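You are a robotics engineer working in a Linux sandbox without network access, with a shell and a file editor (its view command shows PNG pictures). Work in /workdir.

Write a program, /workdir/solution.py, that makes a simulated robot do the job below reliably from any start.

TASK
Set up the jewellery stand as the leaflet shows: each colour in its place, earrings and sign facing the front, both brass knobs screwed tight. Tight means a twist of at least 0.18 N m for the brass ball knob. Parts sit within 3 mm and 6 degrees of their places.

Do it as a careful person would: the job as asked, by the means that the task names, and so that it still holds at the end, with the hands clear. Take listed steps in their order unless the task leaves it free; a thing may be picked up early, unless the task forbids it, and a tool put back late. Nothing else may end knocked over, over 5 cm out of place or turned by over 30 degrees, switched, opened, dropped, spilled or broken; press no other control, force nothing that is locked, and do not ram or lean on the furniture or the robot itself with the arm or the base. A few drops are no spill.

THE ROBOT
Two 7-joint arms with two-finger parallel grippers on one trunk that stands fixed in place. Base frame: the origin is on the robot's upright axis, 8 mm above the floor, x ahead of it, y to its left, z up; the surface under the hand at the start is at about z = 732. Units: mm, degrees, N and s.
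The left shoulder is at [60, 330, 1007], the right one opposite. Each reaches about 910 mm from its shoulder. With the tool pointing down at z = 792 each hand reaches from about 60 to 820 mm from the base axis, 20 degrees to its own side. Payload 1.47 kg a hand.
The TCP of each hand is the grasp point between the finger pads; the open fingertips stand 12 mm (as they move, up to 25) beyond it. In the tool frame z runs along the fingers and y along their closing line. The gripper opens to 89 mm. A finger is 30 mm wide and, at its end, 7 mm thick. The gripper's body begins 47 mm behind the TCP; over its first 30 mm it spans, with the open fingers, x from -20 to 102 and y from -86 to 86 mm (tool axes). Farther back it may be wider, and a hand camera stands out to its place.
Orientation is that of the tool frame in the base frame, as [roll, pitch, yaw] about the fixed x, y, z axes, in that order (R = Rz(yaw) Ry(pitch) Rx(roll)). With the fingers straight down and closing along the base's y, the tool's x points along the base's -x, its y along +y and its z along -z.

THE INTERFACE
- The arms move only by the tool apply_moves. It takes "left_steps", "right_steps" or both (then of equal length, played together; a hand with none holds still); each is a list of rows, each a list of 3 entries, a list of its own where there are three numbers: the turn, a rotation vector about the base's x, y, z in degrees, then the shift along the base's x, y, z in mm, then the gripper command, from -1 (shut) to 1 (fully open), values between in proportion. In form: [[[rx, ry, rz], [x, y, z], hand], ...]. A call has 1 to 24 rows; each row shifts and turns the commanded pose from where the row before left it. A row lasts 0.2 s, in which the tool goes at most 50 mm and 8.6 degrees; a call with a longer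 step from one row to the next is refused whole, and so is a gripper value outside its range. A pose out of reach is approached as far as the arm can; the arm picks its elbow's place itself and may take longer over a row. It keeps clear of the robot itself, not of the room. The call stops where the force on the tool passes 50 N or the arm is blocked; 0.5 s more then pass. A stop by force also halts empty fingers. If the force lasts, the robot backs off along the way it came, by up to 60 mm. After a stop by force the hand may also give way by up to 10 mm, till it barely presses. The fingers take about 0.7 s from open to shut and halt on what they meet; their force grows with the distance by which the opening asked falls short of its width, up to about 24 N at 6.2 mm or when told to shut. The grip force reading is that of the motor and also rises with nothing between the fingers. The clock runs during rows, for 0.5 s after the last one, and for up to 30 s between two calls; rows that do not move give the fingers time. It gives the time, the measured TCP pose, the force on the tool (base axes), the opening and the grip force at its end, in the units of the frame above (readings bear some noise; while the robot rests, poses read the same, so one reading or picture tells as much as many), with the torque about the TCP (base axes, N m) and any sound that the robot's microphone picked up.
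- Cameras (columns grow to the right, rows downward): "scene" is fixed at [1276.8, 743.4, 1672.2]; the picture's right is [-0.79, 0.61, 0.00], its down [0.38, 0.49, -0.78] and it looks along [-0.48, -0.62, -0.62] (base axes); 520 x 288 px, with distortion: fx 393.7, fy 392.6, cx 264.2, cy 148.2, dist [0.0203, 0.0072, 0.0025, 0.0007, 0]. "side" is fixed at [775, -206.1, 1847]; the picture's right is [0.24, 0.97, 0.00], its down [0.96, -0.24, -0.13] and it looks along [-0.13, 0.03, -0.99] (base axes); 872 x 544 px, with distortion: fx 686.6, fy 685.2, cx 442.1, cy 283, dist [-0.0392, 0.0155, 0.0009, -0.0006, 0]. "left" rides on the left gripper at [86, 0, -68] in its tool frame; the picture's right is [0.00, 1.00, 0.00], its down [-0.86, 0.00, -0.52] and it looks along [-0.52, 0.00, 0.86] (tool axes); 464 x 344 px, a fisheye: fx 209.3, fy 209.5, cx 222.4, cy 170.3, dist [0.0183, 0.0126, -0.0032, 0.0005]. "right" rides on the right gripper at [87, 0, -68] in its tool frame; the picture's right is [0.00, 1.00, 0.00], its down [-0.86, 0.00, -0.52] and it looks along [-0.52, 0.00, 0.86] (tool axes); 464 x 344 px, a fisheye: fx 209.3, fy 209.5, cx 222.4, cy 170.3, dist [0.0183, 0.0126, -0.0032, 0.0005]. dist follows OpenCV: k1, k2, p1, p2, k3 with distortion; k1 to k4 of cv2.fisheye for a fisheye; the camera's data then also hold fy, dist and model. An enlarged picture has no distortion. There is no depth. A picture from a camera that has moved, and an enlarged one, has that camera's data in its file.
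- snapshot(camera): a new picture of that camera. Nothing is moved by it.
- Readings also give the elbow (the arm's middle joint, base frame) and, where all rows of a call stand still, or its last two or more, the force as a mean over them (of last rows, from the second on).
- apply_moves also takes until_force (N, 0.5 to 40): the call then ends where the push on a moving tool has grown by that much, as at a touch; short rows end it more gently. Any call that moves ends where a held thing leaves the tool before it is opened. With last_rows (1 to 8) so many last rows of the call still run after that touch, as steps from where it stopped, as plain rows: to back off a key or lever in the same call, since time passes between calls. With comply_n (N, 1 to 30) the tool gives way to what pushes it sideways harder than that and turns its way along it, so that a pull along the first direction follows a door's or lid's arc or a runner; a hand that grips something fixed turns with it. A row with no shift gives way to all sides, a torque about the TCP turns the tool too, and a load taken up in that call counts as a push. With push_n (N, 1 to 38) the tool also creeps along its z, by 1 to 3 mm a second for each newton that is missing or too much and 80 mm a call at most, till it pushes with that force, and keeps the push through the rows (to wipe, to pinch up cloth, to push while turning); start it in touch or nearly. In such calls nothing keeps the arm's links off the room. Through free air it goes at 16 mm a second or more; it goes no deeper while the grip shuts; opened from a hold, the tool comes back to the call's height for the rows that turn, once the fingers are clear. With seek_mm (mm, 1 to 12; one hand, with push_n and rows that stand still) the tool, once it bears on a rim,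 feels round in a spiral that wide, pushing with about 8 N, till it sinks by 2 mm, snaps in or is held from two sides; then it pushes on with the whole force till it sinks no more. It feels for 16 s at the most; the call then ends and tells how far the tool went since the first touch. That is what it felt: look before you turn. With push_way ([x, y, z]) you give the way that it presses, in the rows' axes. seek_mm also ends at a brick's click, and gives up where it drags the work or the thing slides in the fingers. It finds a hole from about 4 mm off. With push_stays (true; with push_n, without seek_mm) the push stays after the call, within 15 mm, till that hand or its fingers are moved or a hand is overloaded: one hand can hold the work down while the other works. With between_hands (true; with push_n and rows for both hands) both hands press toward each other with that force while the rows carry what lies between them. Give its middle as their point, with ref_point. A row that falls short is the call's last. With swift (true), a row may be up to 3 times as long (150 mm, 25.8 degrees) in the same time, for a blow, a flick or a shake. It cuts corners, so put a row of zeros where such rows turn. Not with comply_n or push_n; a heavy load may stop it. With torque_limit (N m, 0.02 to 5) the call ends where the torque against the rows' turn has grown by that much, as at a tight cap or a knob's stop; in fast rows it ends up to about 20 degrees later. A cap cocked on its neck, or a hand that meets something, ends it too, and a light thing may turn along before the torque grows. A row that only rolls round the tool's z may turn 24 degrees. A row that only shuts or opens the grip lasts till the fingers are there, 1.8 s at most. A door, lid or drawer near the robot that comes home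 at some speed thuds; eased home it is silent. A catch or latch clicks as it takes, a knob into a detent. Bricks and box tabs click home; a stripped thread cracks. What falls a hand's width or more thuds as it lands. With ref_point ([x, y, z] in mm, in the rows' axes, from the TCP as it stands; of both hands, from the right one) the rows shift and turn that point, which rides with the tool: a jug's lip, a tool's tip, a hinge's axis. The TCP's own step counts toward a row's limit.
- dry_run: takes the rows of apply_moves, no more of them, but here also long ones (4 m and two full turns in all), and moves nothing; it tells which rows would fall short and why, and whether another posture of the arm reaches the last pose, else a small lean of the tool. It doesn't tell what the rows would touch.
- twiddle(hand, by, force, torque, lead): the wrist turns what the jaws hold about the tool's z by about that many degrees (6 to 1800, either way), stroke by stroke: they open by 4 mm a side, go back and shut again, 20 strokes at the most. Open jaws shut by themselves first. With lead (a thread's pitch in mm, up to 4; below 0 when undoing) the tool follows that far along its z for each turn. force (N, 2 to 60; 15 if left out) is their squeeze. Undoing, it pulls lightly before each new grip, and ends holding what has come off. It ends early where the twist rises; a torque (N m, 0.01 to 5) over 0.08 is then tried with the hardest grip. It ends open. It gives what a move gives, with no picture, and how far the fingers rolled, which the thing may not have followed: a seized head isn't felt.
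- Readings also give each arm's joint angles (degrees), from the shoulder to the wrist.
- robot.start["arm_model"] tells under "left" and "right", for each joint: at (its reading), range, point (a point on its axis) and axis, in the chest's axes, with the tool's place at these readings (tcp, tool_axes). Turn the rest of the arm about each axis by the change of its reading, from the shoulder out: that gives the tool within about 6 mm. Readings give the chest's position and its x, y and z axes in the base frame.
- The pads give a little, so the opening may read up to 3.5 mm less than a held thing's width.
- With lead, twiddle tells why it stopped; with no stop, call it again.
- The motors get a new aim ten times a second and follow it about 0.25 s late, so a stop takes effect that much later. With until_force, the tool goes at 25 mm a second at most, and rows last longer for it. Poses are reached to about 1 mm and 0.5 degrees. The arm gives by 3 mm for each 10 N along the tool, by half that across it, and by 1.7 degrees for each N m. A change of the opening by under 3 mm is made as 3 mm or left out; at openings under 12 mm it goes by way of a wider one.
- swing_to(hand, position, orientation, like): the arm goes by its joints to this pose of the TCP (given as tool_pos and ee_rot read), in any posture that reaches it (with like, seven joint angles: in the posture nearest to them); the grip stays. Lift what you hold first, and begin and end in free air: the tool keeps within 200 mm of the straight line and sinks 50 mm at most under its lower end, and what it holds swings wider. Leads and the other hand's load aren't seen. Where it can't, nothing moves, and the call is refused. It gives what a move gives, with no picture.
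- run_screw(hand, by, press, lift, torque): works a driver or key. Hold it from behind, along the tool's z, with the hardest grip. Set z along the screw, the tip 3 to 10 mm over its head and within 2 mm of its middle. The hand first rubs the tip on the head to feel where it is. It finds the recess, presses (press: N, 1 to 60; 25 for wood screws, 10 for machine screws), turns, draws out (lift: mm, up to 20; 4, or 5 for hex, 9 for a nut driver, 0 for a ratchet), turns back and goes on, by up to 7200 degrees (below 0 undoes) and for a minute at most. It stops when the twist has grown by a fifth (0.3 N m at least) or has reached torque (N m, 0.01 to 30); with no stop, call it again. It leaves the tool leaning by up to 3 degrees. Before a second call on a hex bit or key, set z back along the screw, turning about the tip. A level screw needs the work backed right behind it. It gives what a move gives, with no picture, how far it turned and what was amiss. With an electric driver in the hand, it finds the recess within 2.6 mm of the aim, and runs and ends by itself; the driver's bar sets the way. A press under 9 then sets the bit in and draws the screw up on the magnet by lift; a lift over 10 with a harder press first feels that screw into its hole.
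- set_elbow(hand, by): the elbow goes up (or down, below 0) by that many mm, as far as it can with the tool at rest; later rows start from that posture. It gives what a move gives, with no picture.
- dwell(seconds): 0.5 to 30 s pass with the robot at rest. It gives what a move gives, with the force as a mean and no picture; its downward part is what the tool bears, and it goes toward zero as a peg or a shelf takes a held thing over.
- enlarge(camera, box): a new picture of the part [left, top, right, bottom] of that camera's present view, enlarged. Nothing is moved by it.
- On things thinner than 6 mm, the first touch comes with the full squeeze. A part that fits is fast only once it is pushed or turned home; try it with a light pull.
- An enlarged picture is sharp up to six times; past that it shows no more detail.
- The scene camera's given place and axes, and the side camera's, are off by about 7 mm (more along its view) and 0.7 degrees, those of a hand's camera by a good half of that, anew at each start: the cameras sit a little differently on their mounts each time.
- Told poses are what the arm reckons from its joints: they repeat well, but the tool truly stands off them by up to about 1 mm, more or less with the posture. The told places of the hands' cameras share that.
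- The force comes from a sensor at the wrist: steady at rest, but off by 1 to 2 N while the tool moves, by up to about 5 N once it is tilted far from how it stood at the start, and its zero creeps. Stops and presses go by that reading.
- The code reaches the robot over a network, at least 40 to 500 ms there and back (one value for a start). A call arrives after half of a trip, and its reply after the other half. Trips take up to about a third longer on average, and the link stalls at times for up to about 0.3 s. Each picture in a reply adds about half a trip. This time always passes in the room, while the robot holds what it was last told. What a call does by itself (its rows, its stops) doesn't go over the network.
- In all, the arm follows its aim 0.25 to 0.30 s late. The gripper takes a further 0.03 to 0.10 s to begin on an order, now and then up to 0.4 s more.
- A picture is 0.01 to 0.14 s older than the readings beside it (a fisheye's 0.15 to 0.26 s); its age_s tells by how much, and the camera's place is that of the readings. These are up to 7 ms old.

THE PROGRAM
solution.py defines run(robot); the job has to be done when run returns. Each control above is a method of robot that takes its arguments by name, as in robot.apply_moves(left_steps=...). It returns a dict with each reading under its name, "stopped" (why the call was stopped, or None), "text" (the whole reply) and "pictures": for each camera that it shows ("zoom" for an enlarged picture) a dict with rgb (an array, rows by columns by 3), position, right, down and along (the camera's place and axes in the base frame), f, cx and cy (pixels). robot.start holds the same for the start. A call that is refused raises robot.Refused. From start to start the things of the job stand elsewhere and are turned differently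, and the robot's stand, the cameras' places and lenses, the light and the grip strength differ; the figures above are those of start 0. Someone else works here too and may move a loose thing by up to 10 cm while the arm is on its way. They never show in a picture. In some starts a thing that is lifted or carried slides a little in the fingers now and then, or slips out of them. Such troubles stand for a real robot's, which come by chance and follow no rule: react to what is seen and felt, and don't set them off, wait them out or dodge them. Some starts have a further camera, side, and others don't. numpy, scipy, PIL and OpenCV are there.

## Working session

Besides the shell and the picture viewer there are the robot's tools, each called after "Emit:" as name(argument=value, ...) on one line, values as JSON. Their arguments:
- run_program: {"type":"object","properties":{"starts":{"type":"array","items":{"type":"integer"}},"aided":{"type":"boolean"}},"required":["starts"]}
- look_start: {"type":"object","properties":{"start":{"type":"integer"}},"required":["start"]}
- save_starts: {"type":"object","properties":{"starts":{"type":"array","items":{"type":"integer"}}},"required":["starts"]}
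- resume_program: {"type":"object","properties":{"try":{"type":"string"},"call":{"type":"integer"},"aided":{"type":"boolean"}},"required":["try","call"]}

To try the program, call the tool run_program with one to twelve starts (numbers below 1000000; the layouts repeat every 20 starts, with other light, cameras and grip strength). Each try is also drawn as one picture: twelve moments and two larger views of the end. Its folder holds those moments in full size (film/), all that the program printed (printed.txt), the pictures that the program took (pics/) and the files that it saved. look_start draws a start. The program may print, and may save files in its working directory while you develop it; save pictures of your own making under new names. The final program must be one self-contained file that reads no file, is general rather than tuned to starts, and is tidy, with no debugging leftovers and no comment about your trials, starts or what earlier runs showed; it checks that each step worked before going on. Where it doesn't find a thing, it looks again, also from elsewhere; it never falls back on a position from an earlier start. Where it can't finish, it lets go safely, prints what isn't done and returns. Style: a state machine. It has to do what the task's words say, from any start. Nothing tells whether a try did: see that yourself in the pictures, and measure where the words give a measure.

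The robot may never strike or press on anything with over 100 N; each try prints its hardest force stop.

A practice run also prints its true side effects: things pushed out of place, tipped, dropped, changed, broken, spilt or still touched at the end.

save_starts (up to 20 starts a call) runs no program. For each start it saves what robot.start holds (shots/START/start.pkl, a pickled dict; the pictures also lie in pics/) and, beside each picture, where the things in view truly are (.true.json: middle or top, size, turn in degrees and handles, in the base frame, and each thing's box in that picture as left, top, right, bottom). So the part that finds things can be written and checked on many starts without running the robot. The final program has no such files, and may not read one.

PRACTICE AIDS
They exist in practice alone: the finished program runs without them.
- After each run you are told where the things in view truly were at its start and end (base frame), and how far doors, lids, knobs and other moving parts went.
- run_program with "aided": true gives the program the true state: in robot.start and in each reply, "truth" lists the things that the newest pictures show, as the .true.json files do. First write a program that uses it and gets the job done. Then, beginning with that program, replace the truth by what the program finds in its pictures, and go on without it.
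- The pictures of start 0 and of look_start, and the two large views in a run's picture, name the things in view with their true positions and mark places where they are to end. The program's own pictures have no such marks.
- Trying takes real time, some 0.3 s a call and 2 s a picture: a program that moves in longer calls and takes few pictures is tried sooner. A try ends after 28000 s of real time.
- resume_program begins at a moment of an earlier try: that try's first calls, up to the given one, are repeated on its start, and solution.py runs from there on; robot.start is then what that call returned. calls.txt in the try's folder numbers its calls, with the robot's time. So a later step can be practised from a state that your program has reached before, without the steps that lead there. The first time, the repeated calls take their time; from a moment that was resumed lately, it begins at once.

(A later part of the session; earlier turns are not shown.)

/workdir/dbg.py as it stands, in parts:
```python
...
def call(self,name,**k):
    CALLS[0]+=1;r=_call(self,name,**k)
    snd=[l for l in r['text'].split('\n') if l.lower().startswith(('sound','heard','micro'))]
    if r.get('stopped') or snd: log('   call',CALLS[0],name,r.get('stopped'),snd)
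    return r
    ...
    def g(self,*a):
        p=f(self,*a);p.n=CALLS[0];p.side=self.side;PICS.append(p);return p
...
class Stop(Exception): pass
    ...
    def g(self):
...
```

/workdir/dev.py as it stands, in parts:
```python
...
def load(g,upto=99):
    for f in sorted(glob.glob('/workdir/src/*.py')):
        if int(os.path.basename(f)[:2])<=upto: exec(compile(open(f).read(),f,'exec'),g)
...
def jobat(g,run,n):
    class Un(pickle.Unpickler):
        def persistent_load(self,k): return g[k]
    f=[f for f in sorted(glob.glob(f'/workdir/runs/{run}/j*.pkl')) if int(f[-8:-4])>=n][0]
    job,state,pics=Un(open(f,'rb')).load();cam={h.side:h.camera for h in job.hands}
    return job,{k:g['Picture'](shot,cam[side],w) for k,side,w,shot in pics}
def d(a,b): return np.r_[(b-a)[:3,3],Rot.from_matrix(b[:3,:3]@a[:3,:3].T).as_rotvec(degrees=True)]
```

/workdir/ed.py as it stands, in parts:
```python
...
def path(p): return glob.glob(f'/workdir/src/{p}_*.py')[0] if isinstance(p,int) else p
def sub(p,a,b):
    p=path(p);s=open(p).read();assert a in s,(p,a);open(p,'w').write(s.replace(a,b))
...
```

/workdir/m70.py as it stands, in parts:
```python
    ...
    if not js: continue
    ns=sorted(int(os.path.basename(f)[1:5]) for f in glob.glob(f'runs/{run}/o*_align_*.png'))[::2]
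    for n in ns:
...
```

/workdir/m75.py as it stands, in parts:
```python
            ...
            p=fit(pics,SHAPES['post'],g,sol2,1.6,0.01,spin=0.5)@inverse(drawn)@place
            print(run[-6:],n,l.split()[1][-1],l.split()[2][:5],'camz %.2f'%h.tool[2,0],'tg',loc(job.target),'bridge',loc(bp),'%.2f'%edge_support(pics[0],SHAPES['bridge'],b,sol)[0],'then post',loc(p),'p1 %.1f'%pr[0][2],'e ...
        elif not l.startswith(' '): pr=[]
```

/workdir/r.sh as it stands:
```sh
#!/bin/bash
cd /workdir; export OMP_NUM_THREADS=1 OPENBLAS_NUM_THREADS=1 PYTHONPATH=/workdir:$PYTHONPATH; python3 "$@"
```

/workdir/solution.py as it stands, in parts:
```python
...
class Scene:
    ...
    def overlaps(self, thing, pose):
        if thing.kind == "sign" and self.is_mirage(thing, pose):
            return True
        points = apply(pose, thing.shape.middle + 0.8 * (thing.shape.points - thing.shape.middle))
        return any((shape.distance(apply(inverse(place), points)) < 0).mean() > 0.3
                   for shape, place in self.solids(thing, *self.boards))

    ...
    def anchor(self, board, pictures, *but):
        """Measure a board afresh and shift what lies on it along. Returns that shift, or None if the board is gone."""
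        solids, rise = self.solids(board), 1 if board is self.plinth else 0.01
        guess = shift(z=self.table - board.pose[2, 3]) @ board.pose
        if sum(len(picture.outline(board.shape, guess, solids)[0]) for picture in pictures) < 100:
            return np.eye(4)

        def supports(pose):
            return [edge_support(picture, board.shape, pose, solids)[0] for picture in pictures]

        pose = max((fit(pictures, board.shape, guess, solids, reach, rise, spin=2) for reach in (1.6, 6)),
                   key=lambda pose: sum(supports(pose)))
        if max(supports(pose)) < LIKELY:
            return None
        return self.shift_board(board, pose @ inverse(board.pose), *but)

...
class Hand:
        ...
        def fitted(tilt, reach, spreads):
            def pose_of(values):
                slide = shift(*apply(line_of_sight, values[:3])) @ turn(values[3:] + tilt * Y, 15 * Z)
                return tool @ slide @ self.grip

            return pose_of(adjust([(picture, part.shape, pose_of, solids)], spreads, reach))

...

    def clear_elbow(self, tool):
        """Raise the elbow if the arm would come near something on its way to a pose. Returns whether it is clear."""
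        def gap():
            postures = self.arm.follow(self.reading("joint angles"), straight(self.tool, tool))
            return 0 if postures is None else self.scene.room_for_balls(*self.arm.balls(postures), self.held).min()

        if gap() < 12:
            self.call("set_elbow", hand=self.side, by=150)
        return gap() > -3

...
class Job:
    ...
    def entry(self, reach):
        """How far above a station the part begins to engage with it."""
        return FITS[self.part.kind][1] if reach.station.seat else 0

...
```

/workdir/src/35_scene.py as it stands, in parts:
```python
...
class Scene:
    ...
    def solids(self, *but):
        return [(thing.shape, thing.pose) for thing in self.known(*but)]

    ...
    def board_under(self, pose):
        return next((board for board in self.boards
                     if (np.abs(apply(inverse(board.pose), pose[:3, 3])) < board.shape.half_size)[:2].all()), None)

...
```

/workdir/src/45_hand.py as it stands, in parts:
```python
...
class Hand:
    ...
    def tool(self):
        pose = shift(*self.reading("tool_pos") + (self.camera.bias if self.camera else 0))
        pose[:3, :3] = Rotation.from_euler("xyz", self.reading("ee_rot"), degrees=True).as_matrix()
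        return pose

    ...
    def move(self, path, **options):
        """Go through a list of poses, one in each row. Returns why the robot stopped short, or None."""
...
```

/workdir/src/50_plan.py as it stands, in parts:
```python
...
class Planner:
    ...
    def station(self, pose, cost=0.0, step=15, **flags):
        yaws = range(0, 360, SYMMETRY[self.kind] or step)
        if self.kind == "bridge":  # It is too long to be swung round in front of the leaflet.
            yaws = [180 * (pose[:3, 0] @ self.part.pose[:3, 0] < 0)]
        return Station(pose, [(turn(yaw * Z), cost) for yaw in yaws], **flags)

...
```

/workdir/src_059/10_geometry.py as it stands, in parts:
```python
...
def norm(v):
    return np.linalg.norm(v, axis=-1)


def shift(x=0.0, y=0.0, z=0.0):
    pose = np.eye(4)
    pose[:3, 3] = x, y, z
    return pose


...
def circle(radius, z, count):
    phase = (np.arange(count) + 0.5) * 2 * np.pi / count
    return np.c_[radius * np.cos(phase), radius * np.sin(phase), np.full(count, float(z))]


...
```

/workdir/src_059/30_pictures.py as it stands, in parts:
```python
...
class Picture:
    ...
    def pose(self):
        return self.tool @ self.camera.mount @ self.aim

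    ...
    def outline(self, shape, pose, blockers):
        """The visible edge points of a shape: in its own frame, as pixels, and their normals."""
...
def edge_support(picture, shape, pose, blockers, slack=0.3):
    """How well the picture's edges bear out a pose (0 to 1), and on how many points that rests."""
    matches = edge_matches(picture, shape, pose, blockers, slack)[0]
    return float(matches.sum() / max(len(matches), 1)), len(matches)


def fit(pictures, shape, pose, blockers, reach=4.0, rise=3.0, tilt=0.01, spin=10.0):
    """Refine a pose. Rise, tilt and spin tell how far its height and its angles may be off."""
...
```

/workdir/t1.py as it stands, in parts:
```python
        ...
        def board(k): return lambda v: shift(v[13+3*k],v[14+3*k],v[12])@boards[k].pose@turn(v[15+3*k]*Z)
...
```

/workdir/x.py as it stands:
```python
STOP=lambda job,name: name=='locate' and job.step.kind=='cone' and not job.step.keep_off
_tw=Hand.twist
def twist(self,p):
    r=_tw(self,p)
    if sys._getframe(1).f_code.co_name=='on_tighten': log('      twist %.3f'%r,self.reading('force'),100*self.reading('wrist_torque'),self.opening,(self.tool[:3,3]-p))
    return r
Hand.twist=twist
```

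```bash
cd /workdir && cat > m78.py <<'EOF'
from dev import *
load(globals())
np.set_printoptions(precision=1)
run=sys.argv[1];js=sorted(int(f[-8:-4]) for f in glob.glob(f'runs/{run}/j*.pkl'));N=0;t0=time.time()
ns=sorted(int(os.path.basename(f)[1:5]) for f in glob.glob(f'runs/{run}/o*_align_*'))
for n in ns:
    if n not in js: continue
    old,_=jobat(globals(),run,max(j for j in js if j<n));job,pics=jobat(globals(),run,n);P=list(pics.values());sc=old.scene
    if not old.move or len(P)!=2: continue
    b=sc.board_under(old.move.put.station.pose)
    if not b: continue
    sol=sc.solids(b);rise=1 if b is sc.plinth else .01;g=shift(z=sc.table-b.pose[2,3])@b.pose
    if sum(len(p.outline(b.shape,g,sol)[0]) for p in P)<100: continue
    S=lambda p:sum(edge_support(q,b.shape,p,sol)[0] for q in P)
    a=max((fit(P,b.shape,g,sol,r,rise,spin=2) for r in(1.6,6)),key=S)
    c=max((fit(P,b.shape,g@shift(*o),sol,2.5,rise,spin=2) for o in circle(4,0,4)),key=S);N+=1
    if (S(c)>S(a) and norm(d(a,c)[:3])>0.8) or norm(d(g,a)[:2])>2.5: print(run[-6:],n,job.part,b.kind,'now',d(g,a)[[0,1,2,5]],'%.2f'%S(a),'multi',d(g,c)[[0,1,2,5]],'%.2f'%S(c),'camz %.2f'%job.hand.tool[2,0])
print(run,N,'%.0fs'%(time.time()-t0))
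EOF
for r in $(ls -d runs/05[078]_* runs/060_* | xargs -n1 basename); do echo $r; done | xargs -P4 -n1 ./r.sh m78.py 2>&1 | sort -s -k1,1; grep -n "^FAINT\|PLAIN =" src/*.py; grep -n "set_elbow" src/*.py
```

```text
050_start92 22 17s
050_start93 27 21s
050_start95 35 29s
050_start97 21 17s
050_start98 23 20s
050_start99 28 23s
057_start306 23 20s
057_start308 19 18s
057_start311 36 31s
057_start312 27 25s
057_start313 19 18s
057_start314 22 21s
058_start326 53 49s
058_start327 22 20s
058_start329 24 23s
058_start330 23 20s
058_start331 28 21s
058_start332 21 17s
060_start337 10 7s
060_start346 41 22s
art311 139 gold knob plinth now [-0.   0.3  0.2  0. ] 1.62 multi [-0.3 -0.9  0.4  0.1] 1.68 camz 0.29
art314 258 gold knob frame tray now [-1.2  0.1 -0.  -0.2] 1.14 multi [4.5 1.4 0.  0. ] 1.30 camz 0.46
art326 515 grey cone frame tray now [ 0.3  0.2 -0.   0.2] 1.09 multi [ 0.5 -1.  -0.   0.1] 1.19 camz 0.12
art331 150 gold knob plinth now [-0.3 -0.2 -0.   0.1] 1.58 multi [ 0.9 -0.5  2.   0. ] 1.59 camz 0.29
art346 118 gold post plinth now [-3.3  3.5 -2.2  0.2] 1.11 multi [-3.3  3.5 -2.2  0.2] 1.11 camz 0.73
art346 128 gold post plinth now [ 3.3  1.9 -0.3  0. ] 1.24 multi [ 3.7 -3.1  0.2 -0.1] 1.74 camz 0.73
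art346 138 gold post plinth now [ 0.   0.3 -0.3  0.2] 1.05 multi [ 0.2 -5.   0.1 -0.1] 1.71 camz 0.73
art346 147 gold post plinth now [-0.  -0.2 -0.4 -0.1] 1.12 multi [ 0.2 -5.1 -0.1 -0.3] 1.75 camz 0.74
art346 158 gold post plinth now [ 0.6 -4.8 -0.  -0.2] 1.82 multi [ 0.6 -4.8 -0.  -0.2] 1.82 camz -0.67
tart93 776 black sign jewellery tray now [ 0.3  1.3 -0.  -0. ] 1.18 multi [ 0.6 -0.1  0.   0. ] 1.36 camz 0.00
tart95 900 black sign jewellery tray now [ 1.3  2.3 -0.   0.3] 1.50 multi [1.3 2.3 0.  0.3] 1.50 camz 0.00
tart95 921 black sign jewellery tray now [-0.8 -3.   0.  -0.6] 1.59 multi [-1.6 -3.7  0.  -0.1] 0.95 camz 0.86
src/45_hand.py:228:            self.call("set_elbow", hand=self.side, by=150)
src/45_hand.py:280:            self.call("set_elbow", hand=self.side, by=150)
```

```bash
cd /workdir && cat > /tmp/e.py <<'EOF'
from ed import *
sub(35,'''        pose = max((fit(pictures, board.shape, guess, solids, reach, rise, spin=2) for reach in (1.6, 6)),
                   key=lambda pose: sum(supports(pose)))
''','''        def fitted(start, reach, belief):
            pose = fit(pictures, board.shape, start, solids, reach, rise, spin=2)
            return belief * sum(supports(pose)), pose

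        fits = [fitted(guess, reach, 1) for reach in (1.6, 6)]
        fits += [fitted(guess @ shift(*point), 2.5, 0.78) for point in circle(4, 0, 4)]
        pose = max(fits, key=lambda entry: entry[0])[1]
''')
sub(45,'''        if gap() < 12:
            self.call("set_elbow", hand=self.side, by=150)
''','''        if gap() < 12:
            self.raise_elbow()
''')
sub(45,'''                    return True
            self.call("set_elbow", hand=self.side, by=150)
''','''                    return True
            self.raise_elbow()
''')
sub(45,'''    def clear_elbow(self, tool):''','''    def raise_elbow(self):
        """Raise the elbow, and let the tool come to rest again."""
        self.call("set_elbow", hand=self.side, by=150)
        self.call("dwell", seconds=0.6)

    def clear_elbow(self, tool):''')
EOF
PYTHONPATH=. python3 /tmp/e.py; python3 build.py dbg.py x.py; awk 'length>120{print FILENAME": "FNR}' src/*.py; python3 -m pyflakes solution.py 2>/dev/null | head; grep -n "def circle" -A4 src/10_geometry.py
```

```text
92:def circle(radius, z, count):
93-    phase = (np.arange(count) + 0.5) * 2 * np.pi / count
94-    return np.c_[radius * np.cos(phase), radius * np.sin(phase), np.full(count, float(z))]
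95-
96-
```

Emit:
run_program(starts=[346,337,331,99,92,311], aided=true)

```text
start 346: the program ran to its end; ended at 969 s after 450 calls; force stops 0; side effects: none; picture: runs/061_start346/film.png
truly, at the start (base frame, mm): cream display plinth middle [744.0, 31.0, 753.0], turned 99.0 degrees; square brass post middle [735.0, -466.0, 799.0], turned 98.0 degrees; square brass post middle [726.0, -407.0, 799.0], turned 98.0 degrees; walnut bridge middle [846.0, -334.0, 771.0], turned 98.0 degrees; grey ring cone middle [637.0, -392.0, 751.0], turned -61.0 degrees; wide gold ring middle [670.0, 305.0, 761.0], turned 99.0 degrees; pink earring card middle [586.0, 429.0, 778.0], turned 99.0 degrees; green brooch pad middle [735.0, 364.0, 768.0], turned 99.0 degrees; grey ring cone middle [699.0, -155.0, 751.0], turned 62.0 degrees; wide red ring middle [662.0, 356.0, 761.0], turned 99.0 degrees; blue earring card middle [615.0, 255.0, 778.0], turned 99.0 degrees; purple brooch pad middle [758.0, 436.0, 768.0], turned 16.0 degrees; grey ring cone middle [610.0, -274.0, 751.0], turned -83.0 degrees; wide teal ring middle [674.0, 207.0, 752.0], turned 37.0 degrees; yellow earring card middle [600.0, 342.0, 778.0], turned 99.0 degrees; orange brooch pad middle [749.0, 280.0, 768.0], turned 99.0 degrees
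truly, at the end (base frame, mm): cream display plinth middle [744.0, 31.0, 753.0], turned 99.0 degrees; square brass post middle [659.0, 140.0, 805.0], turned 97.0 degrees; square brass post middle [698.0, -100.0, 805.0], turned 97.0 degrees; walnut bridge middle [679.0, 21.0, 843.0], turned 99.0 degrees; grey ring cone middle [637.0, -392.0, 751.0], turned -61.0 degrees; wide gold ring middle [670.0, 305.0, 761.0], turned 99.0 degrees; pink earring card middle [586.0, 429.0, 778.0], turned 99.0 degrees; green brooch pad middle [735.0, 364.0, 768.0], turned 99.0 degrees; grey ring cone middle [699.0, -155.0, 751.0], turned 65.0 degrees; wide red ring middle [662.0, 356.0, 761.0], turned 99.0 degrees; blue earring card middle [615.0, 255.0, 778.0], turned 99.0 degrees; purple brooch pad middle [758.0, 436.0, 768.0], turned 16.0 degrees; grey ring cone middle [610.0, -274.0, 751.0], turned -83.0 degrees; wide teal ring middle [507.0, 233.0, 745.0], turned 53.0 degrees; yellow earring card middle [600.0, 342.0, 778.0], turned 99.0 degrees; orange brooch pad middle [749.0, 280.0, 768.0], turned 99.0 degrees
knob 2: the gold knob has slipped out of the fingers
knob 2: tightened with 0.28 N m
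knob 1: tightened with 0.26 N m
tilts co106 ca1 co106 ca1 co106 ca1
real 1220 s, cpu 179 s, 489 MB

start 337: the program ran to its end; ended at 826 s after 378 calls; force stops 0; side effects: none; picture: runs/061_start337/film.png
truly, at the start (base frame, mm): cream display plinth middle [715.0, 22.0, 751.0], turned 101.0 degrees; square brass post middle [755.0, -428.0, 798.0], turned 104.0 degrees; square brass post middle [741.0, -370.0, 798.0], turned 104.0 degrees; walnut bridge middle [853.0, -285.0, 769.0], turned 104.0 degrees; grey ring cone middle [650.0, -310.0, 766.0], turned -160.0 degrees; wide gold ring middle [636.0, 294.0, 760.0], turned 101.0 degrees; pink earring card middle [549.0, 416.0, 776.0], turned 101.0 degrees; green brooch pad middle [700.0, 355.0, 767.0], turned 101.0 degrees; grey ring cone middle [710.0, -502.0, 766.0], turned 48.0 degrees; wide red ring middle [613.0, 338.0, 760.0], turned -39.0 degrees; blue earring card middle [581.0, 243.0, 776.0], turned 101.0 degrees; purple brooch pad middle [684.0, 439.0, 767.0], turned 101.0 degrees; grey ring cone middle [662.0, -376.0, 766.0], turned -59.0 degrees; wide teal ring middle [645.0, 243.0, 760.0], turned 101.0 degrees; yellow earring card middle [565.0, 330.0, 776.0], turned 101.0 degrees; orange brooch pad middle [715.0, 272.0, 767.0], turned 101.0 degrees
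truly, at the end (base frame, mm): cream display plinth middle [715.0, 22.0, 751.0], turned 101.0 degrees; square brass post middle [628.0, 130.0, 804.0], turned 98.0 degrees; square brass post middle [673.0, -110.0, 804.0], turned 98.0 degrees; walnut bridge middle [651.0, 11.0, 841.0], turned 101.0 degrees; grey ring cone middle [650.0, -310.0, 766.0], turned -160.0 degrees; wide gold ring middle [636.0, 294.0, 760.0], turned 101.0 degrees; pink earring card middle [549.0, 416.0, 776.0], turned 101.0 degrees; green brooch pad middle [700.0, 355.0, 767.0], turned 101.0 degrees; grey ring cone middle [710.0, -502.0, 766.0], turned 48.0 degrees; wide red ring middle [613.0, 338.0, 760.0], turned -39.0 degrees; blue earring card middle [581.0, 243.0, 776.0], turned 101.0 degrees; purple brooch pad middle [684.0, 439.0, 767.0], turned 101.0 degrees; grey ring cone middle [662.0, -376.0, 766.0], turned -59.0 degrees; wide teal ring middle [645.0, 243.0, 760.0], turned 101.0 degrees; yellow earring card middle [565.0, 330.0, 776.0], turned 101.0 degrees; orange brooch pad middle [715.0, 272.0, 767.0], turned 101.0 degrees
clearing away the gold knob: the gold knob has slipped out of the fingers
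knob 2: tightened with 0.35 N m
knob 1: the gold knob has slipped out of the fingers
knob 1: tightened with 0.35 N m
tilts ca1 ca1 ca1
real 1037 s, cpu 160 s, 371 MB

start 331: the program ran to its end; ended at 1852 s after 772 calls; force stops 0; side effects: none; picture: runs/061_start331/film.png
truly, at the start (base frame, mm): cream display plinth middle [641.0, -117.0, 758.0], turned -106.0 degrees; square brass post middle [488.0, -549.0, 805.0], turned 67.0 degrees; square brass post middle [512.0, -494.0, 805.0], turned 67.0 degrees; walnut bridge middle [652.0, -495.0, 776.0], turned 67.0 degrees; grey ring cone middle [431.0, -443.0, 756.0], turned 55.0 degrees; wide gold ring middle [740.0, 142.0, 767.0], turned 75.0 degrees; pink earring card middle [714.0, 290.0, 783.0], turned 75.0 degrees; green brooch pad middle [819.0, 186.0, 774.0], turned 48.0 degrees; grey ring cone middle [414.0, -500.0, 756.0], turned 9.0 degrees; wide red ring middle [754.0, 193.0, 767.0], turned 75.0 degrees; blue earring card middle [669.0, 120.0, 783.0], turned 75.0 degrees; purple brooch pad middle [846.0, 252.0, 774.0], turned 75.0 degrees; grey ring cone middle [515.0, -282.0, 756.0], turned -133.0 degrees; wide teal ring middle [727.0, 92.0, 767.0], turned 75.0 degrees; yellow earring card middle [692.0, 205.0, 783.0], turned 75.0 degrees; orange brooch pad middle [802.0, 88.0, 774.0], turned 75.0 degrees
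truly, at the end (base frame, mm): cream display plinth middle [641.0, -117.0, 758.0], turned -106.0 degrees; square brass post middle [739.0, -18.0, 811.0], turned 161.0 degrees; square brass post middle [670.0, -252.0, 811.0], turned 74.0 degrees; walnut bridge middle [704.0, -136.0, 848.0], turned 74.0 degrees; grey ring cone middle [431.0, -443.0, 757.0], turned 54.0 degrees; wide gold ring middle [740.0, 142.0, 767.0], turned 75.0 degrees; pink earring card middle [714.0, 290.0, 783.0], turned 75.0 degrees; green brooch pad middle [819.0, 186.0, 774.0], turned 48.0 degrees; grey ring cone middle [414.0, -500.0, 756.0], turned 9.0 degrees; wide red ring middle [754.0, 193.0, 767.0], turned 75.0 degrees; blue earring card middle [669.0, 120.0, 783.0], turned 75.0 degrees; purple brooch pad middle [846.0, 252.0, 774.0], turned 75.0 degrees; grey ring cone middle [515.0, -282.0, 756.0], turned -133.0 degrees; wide teal ring middle [727.0, 92.0, 767.0], turned 75.0 degrees; yellow earring card middle [692.0, 205.0, 783.0], turned 75.0 degrees; orange brooch pad middle [802.0, 88.0, 774.0], turned 75.0 degrees
knob 1: no grip takes the gold knob to its place for now
knob 1: tightened with 0.33 N m
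knob 2: no grip takes the gold knob to its place for now
knob 2: no grip takes the gold knob to its place for now
knob 2: no grip takes the gold knob to its place for now
knob 2: no grip takes the gold knob to its place for now
knob 2: the gold knob is taking many moves
knob 2: no grip takes the gold knob to its place for now
knob 2: no grip takes the gold knob to its place for now
knob 2: no grip takes the gold knob to its place for now
knob 2: no grip takes the gold knob to its place for now
knob 2: the gold knob is taking many moves
knob 2: no grip takes the gold knob to its place for now
knob 2: no grip takes the gold knob to its place for now
knob 2: no grip takes the gold knob to its place for now
knob 2: no grip takes the gold knob to its place for now
knob 2: the gold knob is taking many moves
Not done: knob 2, cone 1, cone 2, cone 3, ring 3, ring 2, ring 1, card 3, card 2, card 1, pad 3, pad 2, pad 1, sign 1
tilts co106 ca1 co106 ca1 co106 ca1
real 2220 s, cpu 568 s, 496 MB

start 99: the program ran to its end; ended at 764 s after 341 calls; force stops 0; side effects: none; picture: runs/061_start99/film.png
truly, at the start (base frame, mm): cream display plinth middle [678.0, -31.0, 759.0], turned 90.0 degrees; square brass post middle [682.0, -496.0, 806.0], turned 95.0 degrees; square brass post middle [676.0, -436.0, 806.0], turned 95.0 degrees; walnut bridge middle [800.0, -370.0, 777.0], turned 95.0 degrees; grey ring cone middle [579.0, -310.0, 757.0], turned 119.0 degrees; wide gold ring middle [684.0, 254.0, 768.0], turned 90.0 degrees; pink earring card middle [621.0, 390.0, 784.0], turned 90.0 degrees; green brooch pad middle [758.0, 303.0, 775.0], turned 90.0 degrees; grey ring cone middle [590.0, -357.0, 757.0], turned 97.0 degrees; wide red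 ring middle [665.0, 320.0, 768.0], turned 77.0 degrees; blue earring card middle [622.0, 214.0, 784.0], turned 90.0 degrees; purple brooch pad middle [758.0, 388.0, 775.0], turned 90.0 degrees; grey ring cone middle [585.0, -230.0, 774.0], turned 150.0 degrees; wide teal ring middle [685.0, 202.0, 768.0], turned 90.0 degrees; yellow earring card middle [621.0, 302.0, 784.0], turned 90.0 degrees; orange brooch pad middle [759.0, 218.0, 775.0], turned 90.0 degrees
truly, at the end (base frame, mm): cream display plinth middle [678.0, -31.0, 759.0], turned 90.0 degrees; square brass post middle [611.0, 91.0, 812.0], turned 88.0 degrees; square brass post middle [612.0, -153.0, 812.0], turned 88.0 degrees; walnut bridge middle [612.0, -31.0, 849.0], turned 90.0 degrees; grey ring cone middle [579.0, -310.0, 757.0], turned 119.0 degrees; wide gold ring middle [684.0, 254.0, 768.0], turned 90.0 degrees; pink earring card middle [621.0, 390.0, 784.0], turned 90.0 degrees; green brooch pad middle [758.0, 303.0, 775.0], turned 90.0 degrees; grey ring cone middle [590.0, -357.0, 757.0], turned 97.0 degrees; wide red ring middle [665.0, 320.0, 768.0], turned 77.0 degrees; blue earring card middle [622.0, 214.0, 784.0], turned 90.0 degrees; purple brooch pad middle [758.0, 388.0, 775.0], turned 90.0 degrees; grey ring cone middle [585.0, -230.0, 774.0], turned 150.0 degrees; wide teal ring middle [685.0, 202.0, 768.0], turned 90.0 degrees; yellow earring card middle [621.0, 302.0, 784.0], turned 90.0 degrees; orange brooch pad middle [759.0, 218.0, 775.0], turned 90.0 degrees
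clearing away the gold knob: the gold knob has slipped out of the fingers
knob 2: tightened with 0.29 N m
knob 1: the gold knob is no longer where it was
knob 1: the gold knob has slipped out of the fingers
knob 1: tightened with 0.39 N m
tilts co106 ca1 co106 ca1 ca1
real 965 s, cpu 167 s, 364 MB

start 92: the program ran to its end; ended at 1139 s after 479 calls; force stops 0; side effects: none; picture: runs/061_start92/film.png
truly, at the start (base frame, mm): cream display plinth middle [731.0, 106.0, 759.0], turned 90.0 degrees; square brass post middle [695.0, -336.0, 806.0], turned 95.0 degrees; square brass post middle [690.0, -276.0, 806.0], turned 95.0 degrees; walnut bridge middle [814.0, -211.0, 777.0], turned 95.0 degrees; grey ring cone middle [705.0, -435.0, 757.0], turned 128.0 degrees; wide gold ring middle [705.0, 396.0, 768.0], turned -173.0 degrees; pink earring card middle [624.0, 532.0, 784.0], turned 93.0 degrees; green brooch pad middle [788.0, 470.0, 775.0], turned -127.0 degrees; grey ring cone middle [602.0, -267.0, 774.0], turned 56.0 degrees; wide red ring middle [692.0, 451.0, 768.0], turned 93.0 degrees; blue earring card middle [634.0, 356.0, 784.0], turned 93.0 degrees; purple brooch pad middle [761.0, 537.0, 775.0], turned 93.0 degrees; grey ring cone middle [622.0, -89.0, 774.0], turned -136.0 degrees; wide teal ring middle [719.0, 301.0, 752.0], turned 154.0 degrees; yellow earring card middle [629.0, 444.0, 784.0], turned 93.0 degrees; orange brooch pad middle [771.0, 367.0, 775.0], turned 93.0 degrees
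truly, at the end (base frame, mm): cream display plinth middle [731.0, 106.0, 759.0], turned 90.0 degrees; square brass post middle [664.0, 228.0, 812.0], turned 89.0 degrees; square brass post middle [666.0, -17.0, 812.0], turned 88.0 degrees; walnut bridge middle [666.0, 107.0, 849.0], turned 90.0 degrees; grey ring cone middle [705.0, -435.0, 757.0], turned 128.0 degrees; wide gold ring middle [705.0, 396.0, 768.0], turned -173.0 degrees; pink earring card middle [624.0, 532.0, 784.0], turned 93.0 degrees; green brooch pad middle [788.0, 470.0, 775.0], turned -127.0 degrees; grey ring cone middle [602.0, -267.0, 774.0], turned 56.0 degrees; wide red ring middle [692.0, 451.0, 768.0], turned 93.0 degrees; blue earring card middle [634.0, 356.0, 784.0], turned 93.0 degrees; purple brooch pad middle [761.0, 537.0, 775.0], turned 93.0 degrees; grey ring cone middle [622.0, -89.0, 774.0], turned -136.0 degrees; wide teal ring middle [528.0, 504.0, 752.0], turned -103.0 degrees; yellow earring card middle [629.0, 444.0, 784.0], turned 93.0 degrees; orange brooch pad middle [771.0, 367.0, 775.0], turned 93.0 degrees
knob 2: tightened with 0.30 N m
knob 1: the gold knob has slipped out of the fingers
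knob 1: tightened with 0.29 N m
tilts co106 ca1 ca1 ca1
real 1340 s, cpu 171 s, 366 MB

start 311: the program ran to its end; ended at 1766 s after 703 calls; force stops 0; side effects: none; picture: runs/061_start311/film.png
truly, at the start (base frame, mm): cream display plinth middle [641.0, -117.0, 751.0], turned -106.0 degrees; square brass post middle [488.0, -549.0, 797.0], turned 67.0 degrees; square brass post middle [512.0, -494.0, 797.0], turned 67.0 degrees; walnut bridge middle [652.0, -495.0, 769.0], turned 67.0 degrees; grey ring cone middle [431.0, -443.0, 749.0], turned 55.0 degrees; wide gold ring middle [740.0, 142.0, 759.0], turned 75.0 degrees; pink earring card middle [714.0, 290.0, 776.0], turned 75.0 degrees; green brooch pad middle [819.0, 186.0, 766.0], turned 48.0 degrees; grey ring cone middle [414.0, -500.0, 749.0], turned 9.0 degrees; wide red ring middle [754.0, 193.0, 759.0], turned 75.0 degrees; blue earring card middle [669.0, 120.0, 776.0], turned 75.0 degrees; purple brooch pad middle [846.0, 252.0, 766.0], turned 75.0 degrees; grey ring cone middle [515.0, -282.0, 749.0], turned -133.0 degrees; wide teal ring middle [727.0, 92.0, 759.0], turned 75.0 degrees; yellow earring card middle [692.0, 205.0, 776.0], turned 75.0 degrees; orange brooch pad middle [802.0, 88.0, 766.0], turned 75.0 degrees
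truly, at the end (base frame, mm): cream display plinth middle [641.0, -117.0, 751.0], turned -106.0 degrees; square brass post middle [739.0, -18.0, 803.0], turned 161.0 degrees; square brass post middle [670.0, -252.0, 803.0], turned 74.0 degrees; walnut bridge middle [704.0, -136.0, 841.0], turned 73.0 degrees; grey ring cone middle [431.0, -443.0, 749.0], turned 54.0 degrees; wide gold ring middle [740.0, 142.0, 759.0], turned 75.0 degrees; pink earring card middle [714.0, 290.0, 776.0], turned 75.0 degrees; green brooch pad middle [819.0, 186.0, 766.0], turned 48.0 degrees; grey ring cone middle [414.0, -500.0, 749.0], turned 9.0 degrees; wide red ring middle [754.0, 193.0, 759.0], turned 75.0 degrees; blue earring card middle [669.0, 120.0, 776.0], turned 75.0 degrees; purple brooch pad middle [846.0, 252.0, 766.0], turned 75.0 degrees; grey ring cone middle [515.0, -282.0, 749.0], turned -133.0 degrees; wide teal ring middle [727.0, 92.0, 759.0], turned 75.0 degrees; yellow earring card middle [692.0, 205.0, 776.0], turned 75.0 degrees; orange brooch pad middle [802.0, 88.0, 766.0], turned 75.0 degrees
knob 1: the gold knob is no longer where it was
knob 1: no grip takes the gold knob to its place for now
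knob 1: tightened with 0.35 N m
knob 2: no grip takes the gold knob to its place for now
knob 2: no grip takes the gold knob to its place for now
knob 2: no grip takes the gold knob to its place for now
knob 2: no grip takes the gold knob to its place for now
knob 2: the gold knob is taking many moves
knob 2: no grip takes the gold knob to its place for now
knob 2: no grip takes the gold knob to its place for now
knob 2: no grip takes the gold knob to its place for now
knob 2: no grip takes the gold knob to its place for now
knob 2: the gold knob is taking many moves
knob 2: no grip takes the gold knob to its place for now
knob 2: no grip takes the gold knob to its place for now
knob 2: no grip takes the gold knob to its place for now
knob 2: no grip takes the gold knob to its place for now
knob 2: the gold knob is taking many moves
Not done: knob 2, cone 1, cone 2, cone 3, ring 3, ring 2, ring 1, card 3, card 2, card 1, pad 3, pad 2, pad 1, sign 1
tilts co106 ca1 co106 ca1 co106 ca1
real 2081 s, cpu 558 s, 366 MB
```

```bash
cd /workdir && for r in 058_start331 057_start311 061_start331 061_start311; do echo == $r; grep -v "^ " runs/$r/log.txt | grep "knob\|survey" | grep -v "tighten\|recover" | cut -c1-130 | head -28; done
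```

```text
== 058_start331
48 survey_post0 746.260946777149 [ 641.6 -117.1  758.3] [ 0.8 -1.9 -1.7 -0.  -0.1 -0.1  0.5  0.  -0.1] [ 4.4 -1.2 -1.6  0.2 -0.1 -
122 locate_knob0 gold knob [ 568.6 -541.3  776.8] tilt 0 [-0.4 -0.2 -0. ] 5s
122 plan_knob0 right cost 2.0 GRASP goal lean 17/17 tilt 0 41 41 1s
129 grasp_knob0 25.6 27.7 [-0.1 -0.6 -0.3] 0s
138 seat_knob0 CARRY [ 0.6  0.6 32.4 -0.1  0.3  0. ] [-0.3  0.  -0.9] 0s
147 seat_knob0 CARRY [ 0.   0.3 32.2  0.2  0.6  0.5] [-0.3  0.1 -0.8] 0s
156 seat_knob0 CARRY [ 0.3 -0.4 32.2 -0.1  0.2  0.1] [-0.2  0.2 -0.8] 0s
161 seat_knob0 RELEASE [ 0.9  0.3  5.3  0.3 -0.4 -0.1] [-0.9 -0.8  5.6] 0s
164 verify_knob0 False [0.6 1.6 5.8] [  -0.     0.4 -135. ] lean 1.2 [('pink', 1), ('blue', 1), ('yell', 1)] 0s
167 mount_knob0 right 18 lean 27 2s
381 verify_knob0 True [0.2 1.8 0.1] [ 0.1  0.5 -0. ] lean 0.7 [('pink', 1), ('blue', 1), ('yell', 1)] 0s
389 locate_knob1 gold knob [ 605.9 -479.8  776.8] tilt 0 [ -0.1   0.1 -13.6] 4s
389 plan_knob1 right cost 0.0 GRASP goal lean 0/0 tilt 0 41 41 0s
396 grasp_knob1 SETBACK the gold knob has slipped out of the fingers
402 locate_knob1 gold knob [ 605.4 -480.   776.8] tilt 0 [-1.2  0.5 -0.1] 4s
402 plan_knob1 right cost 0.0 GRASP goal lean 0/0 tilt 0 41 41 0s
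409 grasp_knob1 24.8 27.6 [-0.6 -0.4 -0.6] 0s
410 carry_knob1 SETBACK the gold knob has slipped out of the fingers
419 locate_knob1 gold knob [ 660.6 -347.3  776.8] tilt 0 [ -7.5 -46.1  15.9] 8s
419 plan_knob1 right cost 0.0 GRASP goal lean 0/0 tilt 0 41 41 1s
426 grasp_knob1 25.6 27.3 [-0.7 -0.4 -0.8] 0s
431 seat_knob1 RELEASE [ 1.4 -0.1  5.4  0.1 -0.4 -0.1] [-1.3 -0.1  6. ] 0s
434 verify_knob1 False [ 0.3 -0.1  6. ] [   0.2    0.4 -150. ] lean 0.6 [('pink', 1), ('blue', 1), ('yell', 1)] 0s
438 mount_knob1 right 15 lean 0 2s
507 verify_knob1 True [-0.6 -0.3 -0.2] [-0.3 -0.   0. ] lean -1.4 [('pink', 1), ('blue', 1), ('yell', 1)] 0s
== 057_start311
49 survey_post0 739.0454504591423 [ 641.7 -117.   751. ] [-2.   0.1 -1.4  0.5  0.4  0.1  0.8 -0.   0.4] [ 1.6 -0.5  0.2 -0.2  0.1 
120 locate_knob0 gold knob [ 568.6 -541.5  769.6] tilt 0 [0.1 0.4 0. ] 3s
120 plan_knob0 right cost 2.0 GRASP goal lean 17/17 tilt 0 41 41 0s
127 grasp_knob0 25.5 27.9 [-0.1 -0.1 -0.7] 0s
136 seat_knob0 CARRY [ 0.1  0.5 32.1 -0.2  0.  -0.1] [ 0.9 -0.7 -1.2] 0s
141 seat_knob0 RELEASE [ 0.6  0.   5.7  0.2 -0.2 -0.1] [ 0.3 -0.9  5.5] 0s
144 verify_knob0 False [0.3 1.4 6. ] [  -0.     0.5 -135. ] lean 0.5 [('pink', 1), ('blue', 1), ('yell', 1)] 0s
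151 mount_knob0 right 18 lean 27 2s
310 verify_knob0 True [-0.1  1.4  0.2] [ 0.4  0.4 -0. ] lean 0.0 [('pink', 1), ('blue', 1), ('yell', 1)] 0s
318 locate_knob1 gold knob [ 606.  -480.2  769.6] tilt 0 [0.2 0.3 0. ] 4s
318 plan_knob1 right cost 0.0 GRASP goal lean 0/0 tilt 0 41 41 0s
325 grasp_knob1 24.8 27.9 [ 0.3 -0.1 -0.9] 0s
330 seat_knob1 RELEASE [1.6 0.3 5.5 0.  0.1 0.3] [ 0.4 -0.5  5.8] 0s
333 verify_knob1 False [0.  0.4 5.9] [  -0.     0.5 -149.9] lean 0.1 [('pink', 1), ('blue', 1), ('yell', 1)] 0s
337 mount_knob1 right 15 lean 0 2s
418 verify_knob1 True [-0.4  0.3  0.2] [-0.  -0.1 -0. ] lean -1.0 [('pink', 1), ('blue', 1), ('yell', 1)] 0s
== 061_start331
49 survey_post0 746.4515571405572 [ 641.6 -117.   758.5] [ 0.8 -1.9 -1.7 -0.  -0.1 -0.1  0.5 -0.   0. ] [ 4.4 -1.2 -1.7  0.2 -0.1 
120 locate_knob0 gold knob [ 568.7 -541.1  777. ] tilt 0 [-0.4 -0.2  0. ] 3s
120 plan_knob0 right cost 2.0 GRASP goal lean 17/17 tilt 0 41 41 0s
127 grasp_knob0 25.6 27.6 [-0.3 -0.1 -0.3] 0s
136 seat_knob0 CARRY [-0.2  0.3 32.8 -0.1 -0.1  0.2] [-0.5 -0.3 -0.7] 0s
145 seat_knob0 CARRY [-0.   0.1 32.5  0.  -0.1 -0.2] [ 0.  -0.3 -0.7] 0s
154 seat_knob0 RELEASE [ 3.1  1.4  9.4  0.2 -0.1 -0.2] [-1.1 -0.3  5.4] 0s
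157 verify_knob0 False [-1.1  0.4 -0. ] [   0.    0. -135.] lean -2.5 [('pink', 1), ('blue', 1), ('yell', 1)] 0s
173 locate_knob0 gold knob [801.2 -44.  758.9] tilt 93 [ 74.9 -23.  -94.2] 12s
173 plan_knob0 SETBACK no grip takes the gold knob to its place for now
177 locate_knob0 gold knob [ 606.  -479.9  777. ] tilt 0 [-0.4 -0.3  0. ] 3s
177 plan_knob0 right cost 2.0 GRASP goal lean 17/17 tilt 0 41 41 0s
184 grasp_knob0 25.2 27.8 [-0.4  0.3 -0.6] 0s
193 seat_knob0 CARRY [-0.  -0.1 32.5  0.3 -0.2 -0.1] [-0.5  0.  -1. ] 0s
198 seat_knob0 RELEASE [ 0.4 -0.5  5.1 -0.1 -0.1  0.1] [-1.3 -1.   5.5] 0s
201 verify_knob0 False [0.6 1.6 5.5] [  -0.1    0.6 -135. ] lean 1.3 [('pink', 1), ('blue', 1), ('yell', 1)] 0s
208 mount_knob0 right 18 lean 27 2s
434 verify_knob0 True [0.2 1.1 0.1] [ 0.3 -0.2 -0. ] lean 0.4 [('pink', 1), ('blue', 1), ('yell', 1)] 0s
442 locate_knob1 gold knob [801.1 -44.2 759. ] tilt 91 [-0.1 -0.2 -0.4] 4s
442 plan_knob1 SETBACK no grip takes the gold knob to its place for now
446 locate_knob1 gold knob [801.4 -44.2 758.9] tilt 93 [0.2 0.  0.5] 4s
446 plan_knob1 SETBACK no grip takes the gold knob to its place for now
450 locate_knob1 gold knob [801.2 -44.  758.9] tilt 93 [-0.1  0.1 -0.1] 4s
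450 plan_knob1 SETBACK no grip takes the gold knob to its place for now
454 locate_knob1 gold knob [801.3 -44.  758.9] tilt 93 [ 0.1 -0.  -0. ] 4s
454 plan_knob1 SETBACK no grip takes the gold knob to its place for now
541 survey_knob1 746.0577355855414 [ 641.6 -117.2  758.1] [ 0.8 -1.9 -1.7 -0.1 -0.  -0.1  0.5  0.1 -0.3] [ 4.1 -1.2 -1.4  0.2 -0.1
545 locate_knob1 gold knob [801.1 -44.2 758.6] tilt 91 [-0.2  0.3 -0.3] 4s
== 061_start311
49 survey_post0 739.0410532619211 [ 641.5 -116.8  751. ] [-1.9  0.1 -1.3  0.5  0.3  0.1  0.7 -0.1  0.4] [ 1.5 -0.5  0.1 -0.1  0.2 
120 locate_knob0 gold knob [ 568.7 -541.5  769.6] tilt 0 [ 0.1 -0.1  0. ] 3s
120 plan_knob0 right cost 2.0 GRASP goal lean 17/17 tilt 0 41 41 0s
123 approach_knob0 SETBACK the gold knob is no longer where it was
136 locate_knob0 gold knob [ 625.7 -546.6  769.6] tilt 0 [57.  -5.1 -0. ] 8s
136 plan_knob0 right cost 5.1 GRASP goal lean 17/17 tilt 0 41 41 2s
143 grasp_knob0 24.8 27.7 [-0.6  0.1  0.3] 0s
149 seat_knob0 RELEASE [ 0.6  0.3  4.7  0.2 -0.5  0.3] [ 0.  -0.9  5.1] 0s
152 verify_knob0 False [ 2.9  0.1 -0. ] [ 0.  0. 15.] lean 6.0 [('pink', 1), ('blue', 1), ('yell', 1)] 0s
165 locate_knob0 gold knob [704.9 -44.4 773.8] tilt 111 [-41.1 -33.6 -72.6] 8s
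165 plan_knob0 SETBACK no grip takes the gold knob to its place for now
169 locate_knob0 gold knob [ 606.2 -479.9  769.6] tilt 0 [-0.4 -0.3 -0.8] 3s
169 plan_knob0 right cost 1.9 GRASP goal lean 17/17 tilt 0 41 41 0s
176 grasp_knob0 24.8 27.5 [-0.3 -0.4 -0.6] 0s
181 seat_knob0 RELEASE [ 1.6  0.2  5.7  0.2 -0.3  0.4] [-0.2 -1.3  4.9] 0s
184 verify_knob0 False [0.3 0.6 5.5] [   0.2    0.8 -135. ] lean 0.7 [('pink', 1), ('blue', 1), ('yell', 1)] 0s
187 mount_knob0 right 18 lean 27 1s
357 verify_knob0 True [0.2 0.6 0.5] [ 0.1 -0.3 -0. ] lean 0.3 [('pink', 1), ('blue', 1), ('yell', 1)] 0s
365 locate_knob1 gold knob [704.6 -44.5 773.7] tilt 111 [-2.1 -1.7 -0.1] 4s
365 plan_knob1 SETBACK no grip takes the gold knob to its place for now
375 locate_knob1 gold knob [704.6 -44.5 773.7] tilt 111 [ 0.1 -0.1  0.1] 5s
375 plan_knob1 SETBACK no grip takes the gold knob to its place for now
379 locate_knob1 gold knob [704.9 -44.4 773.8] tilt 111 [ 0.2  0.1 -0. ] 4s
379 plan_knob1 SETBACK no grip takes the gold knob to its place for now
383 locate_knob1 gold knob [704.9 -44.5 773.7] tilt 111 [-0. -0. -0.] 4s
383 plan_knob1 SETBACK no grip takes the gold knob to its place for now
434 survey_knob1 738.833456607242 [ 641.2 -117.2  750.8] [-1.3 -0.1 -1.7  0.4  0.2  0.   0.7  0.3  0.3] [ 1.2 -0.6  0.5 -0.1  0.2 
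472 locate_knob1 gold knob [704.8 -45.  773.5] tilt 111 [295.  648.   19.3] 44s
```

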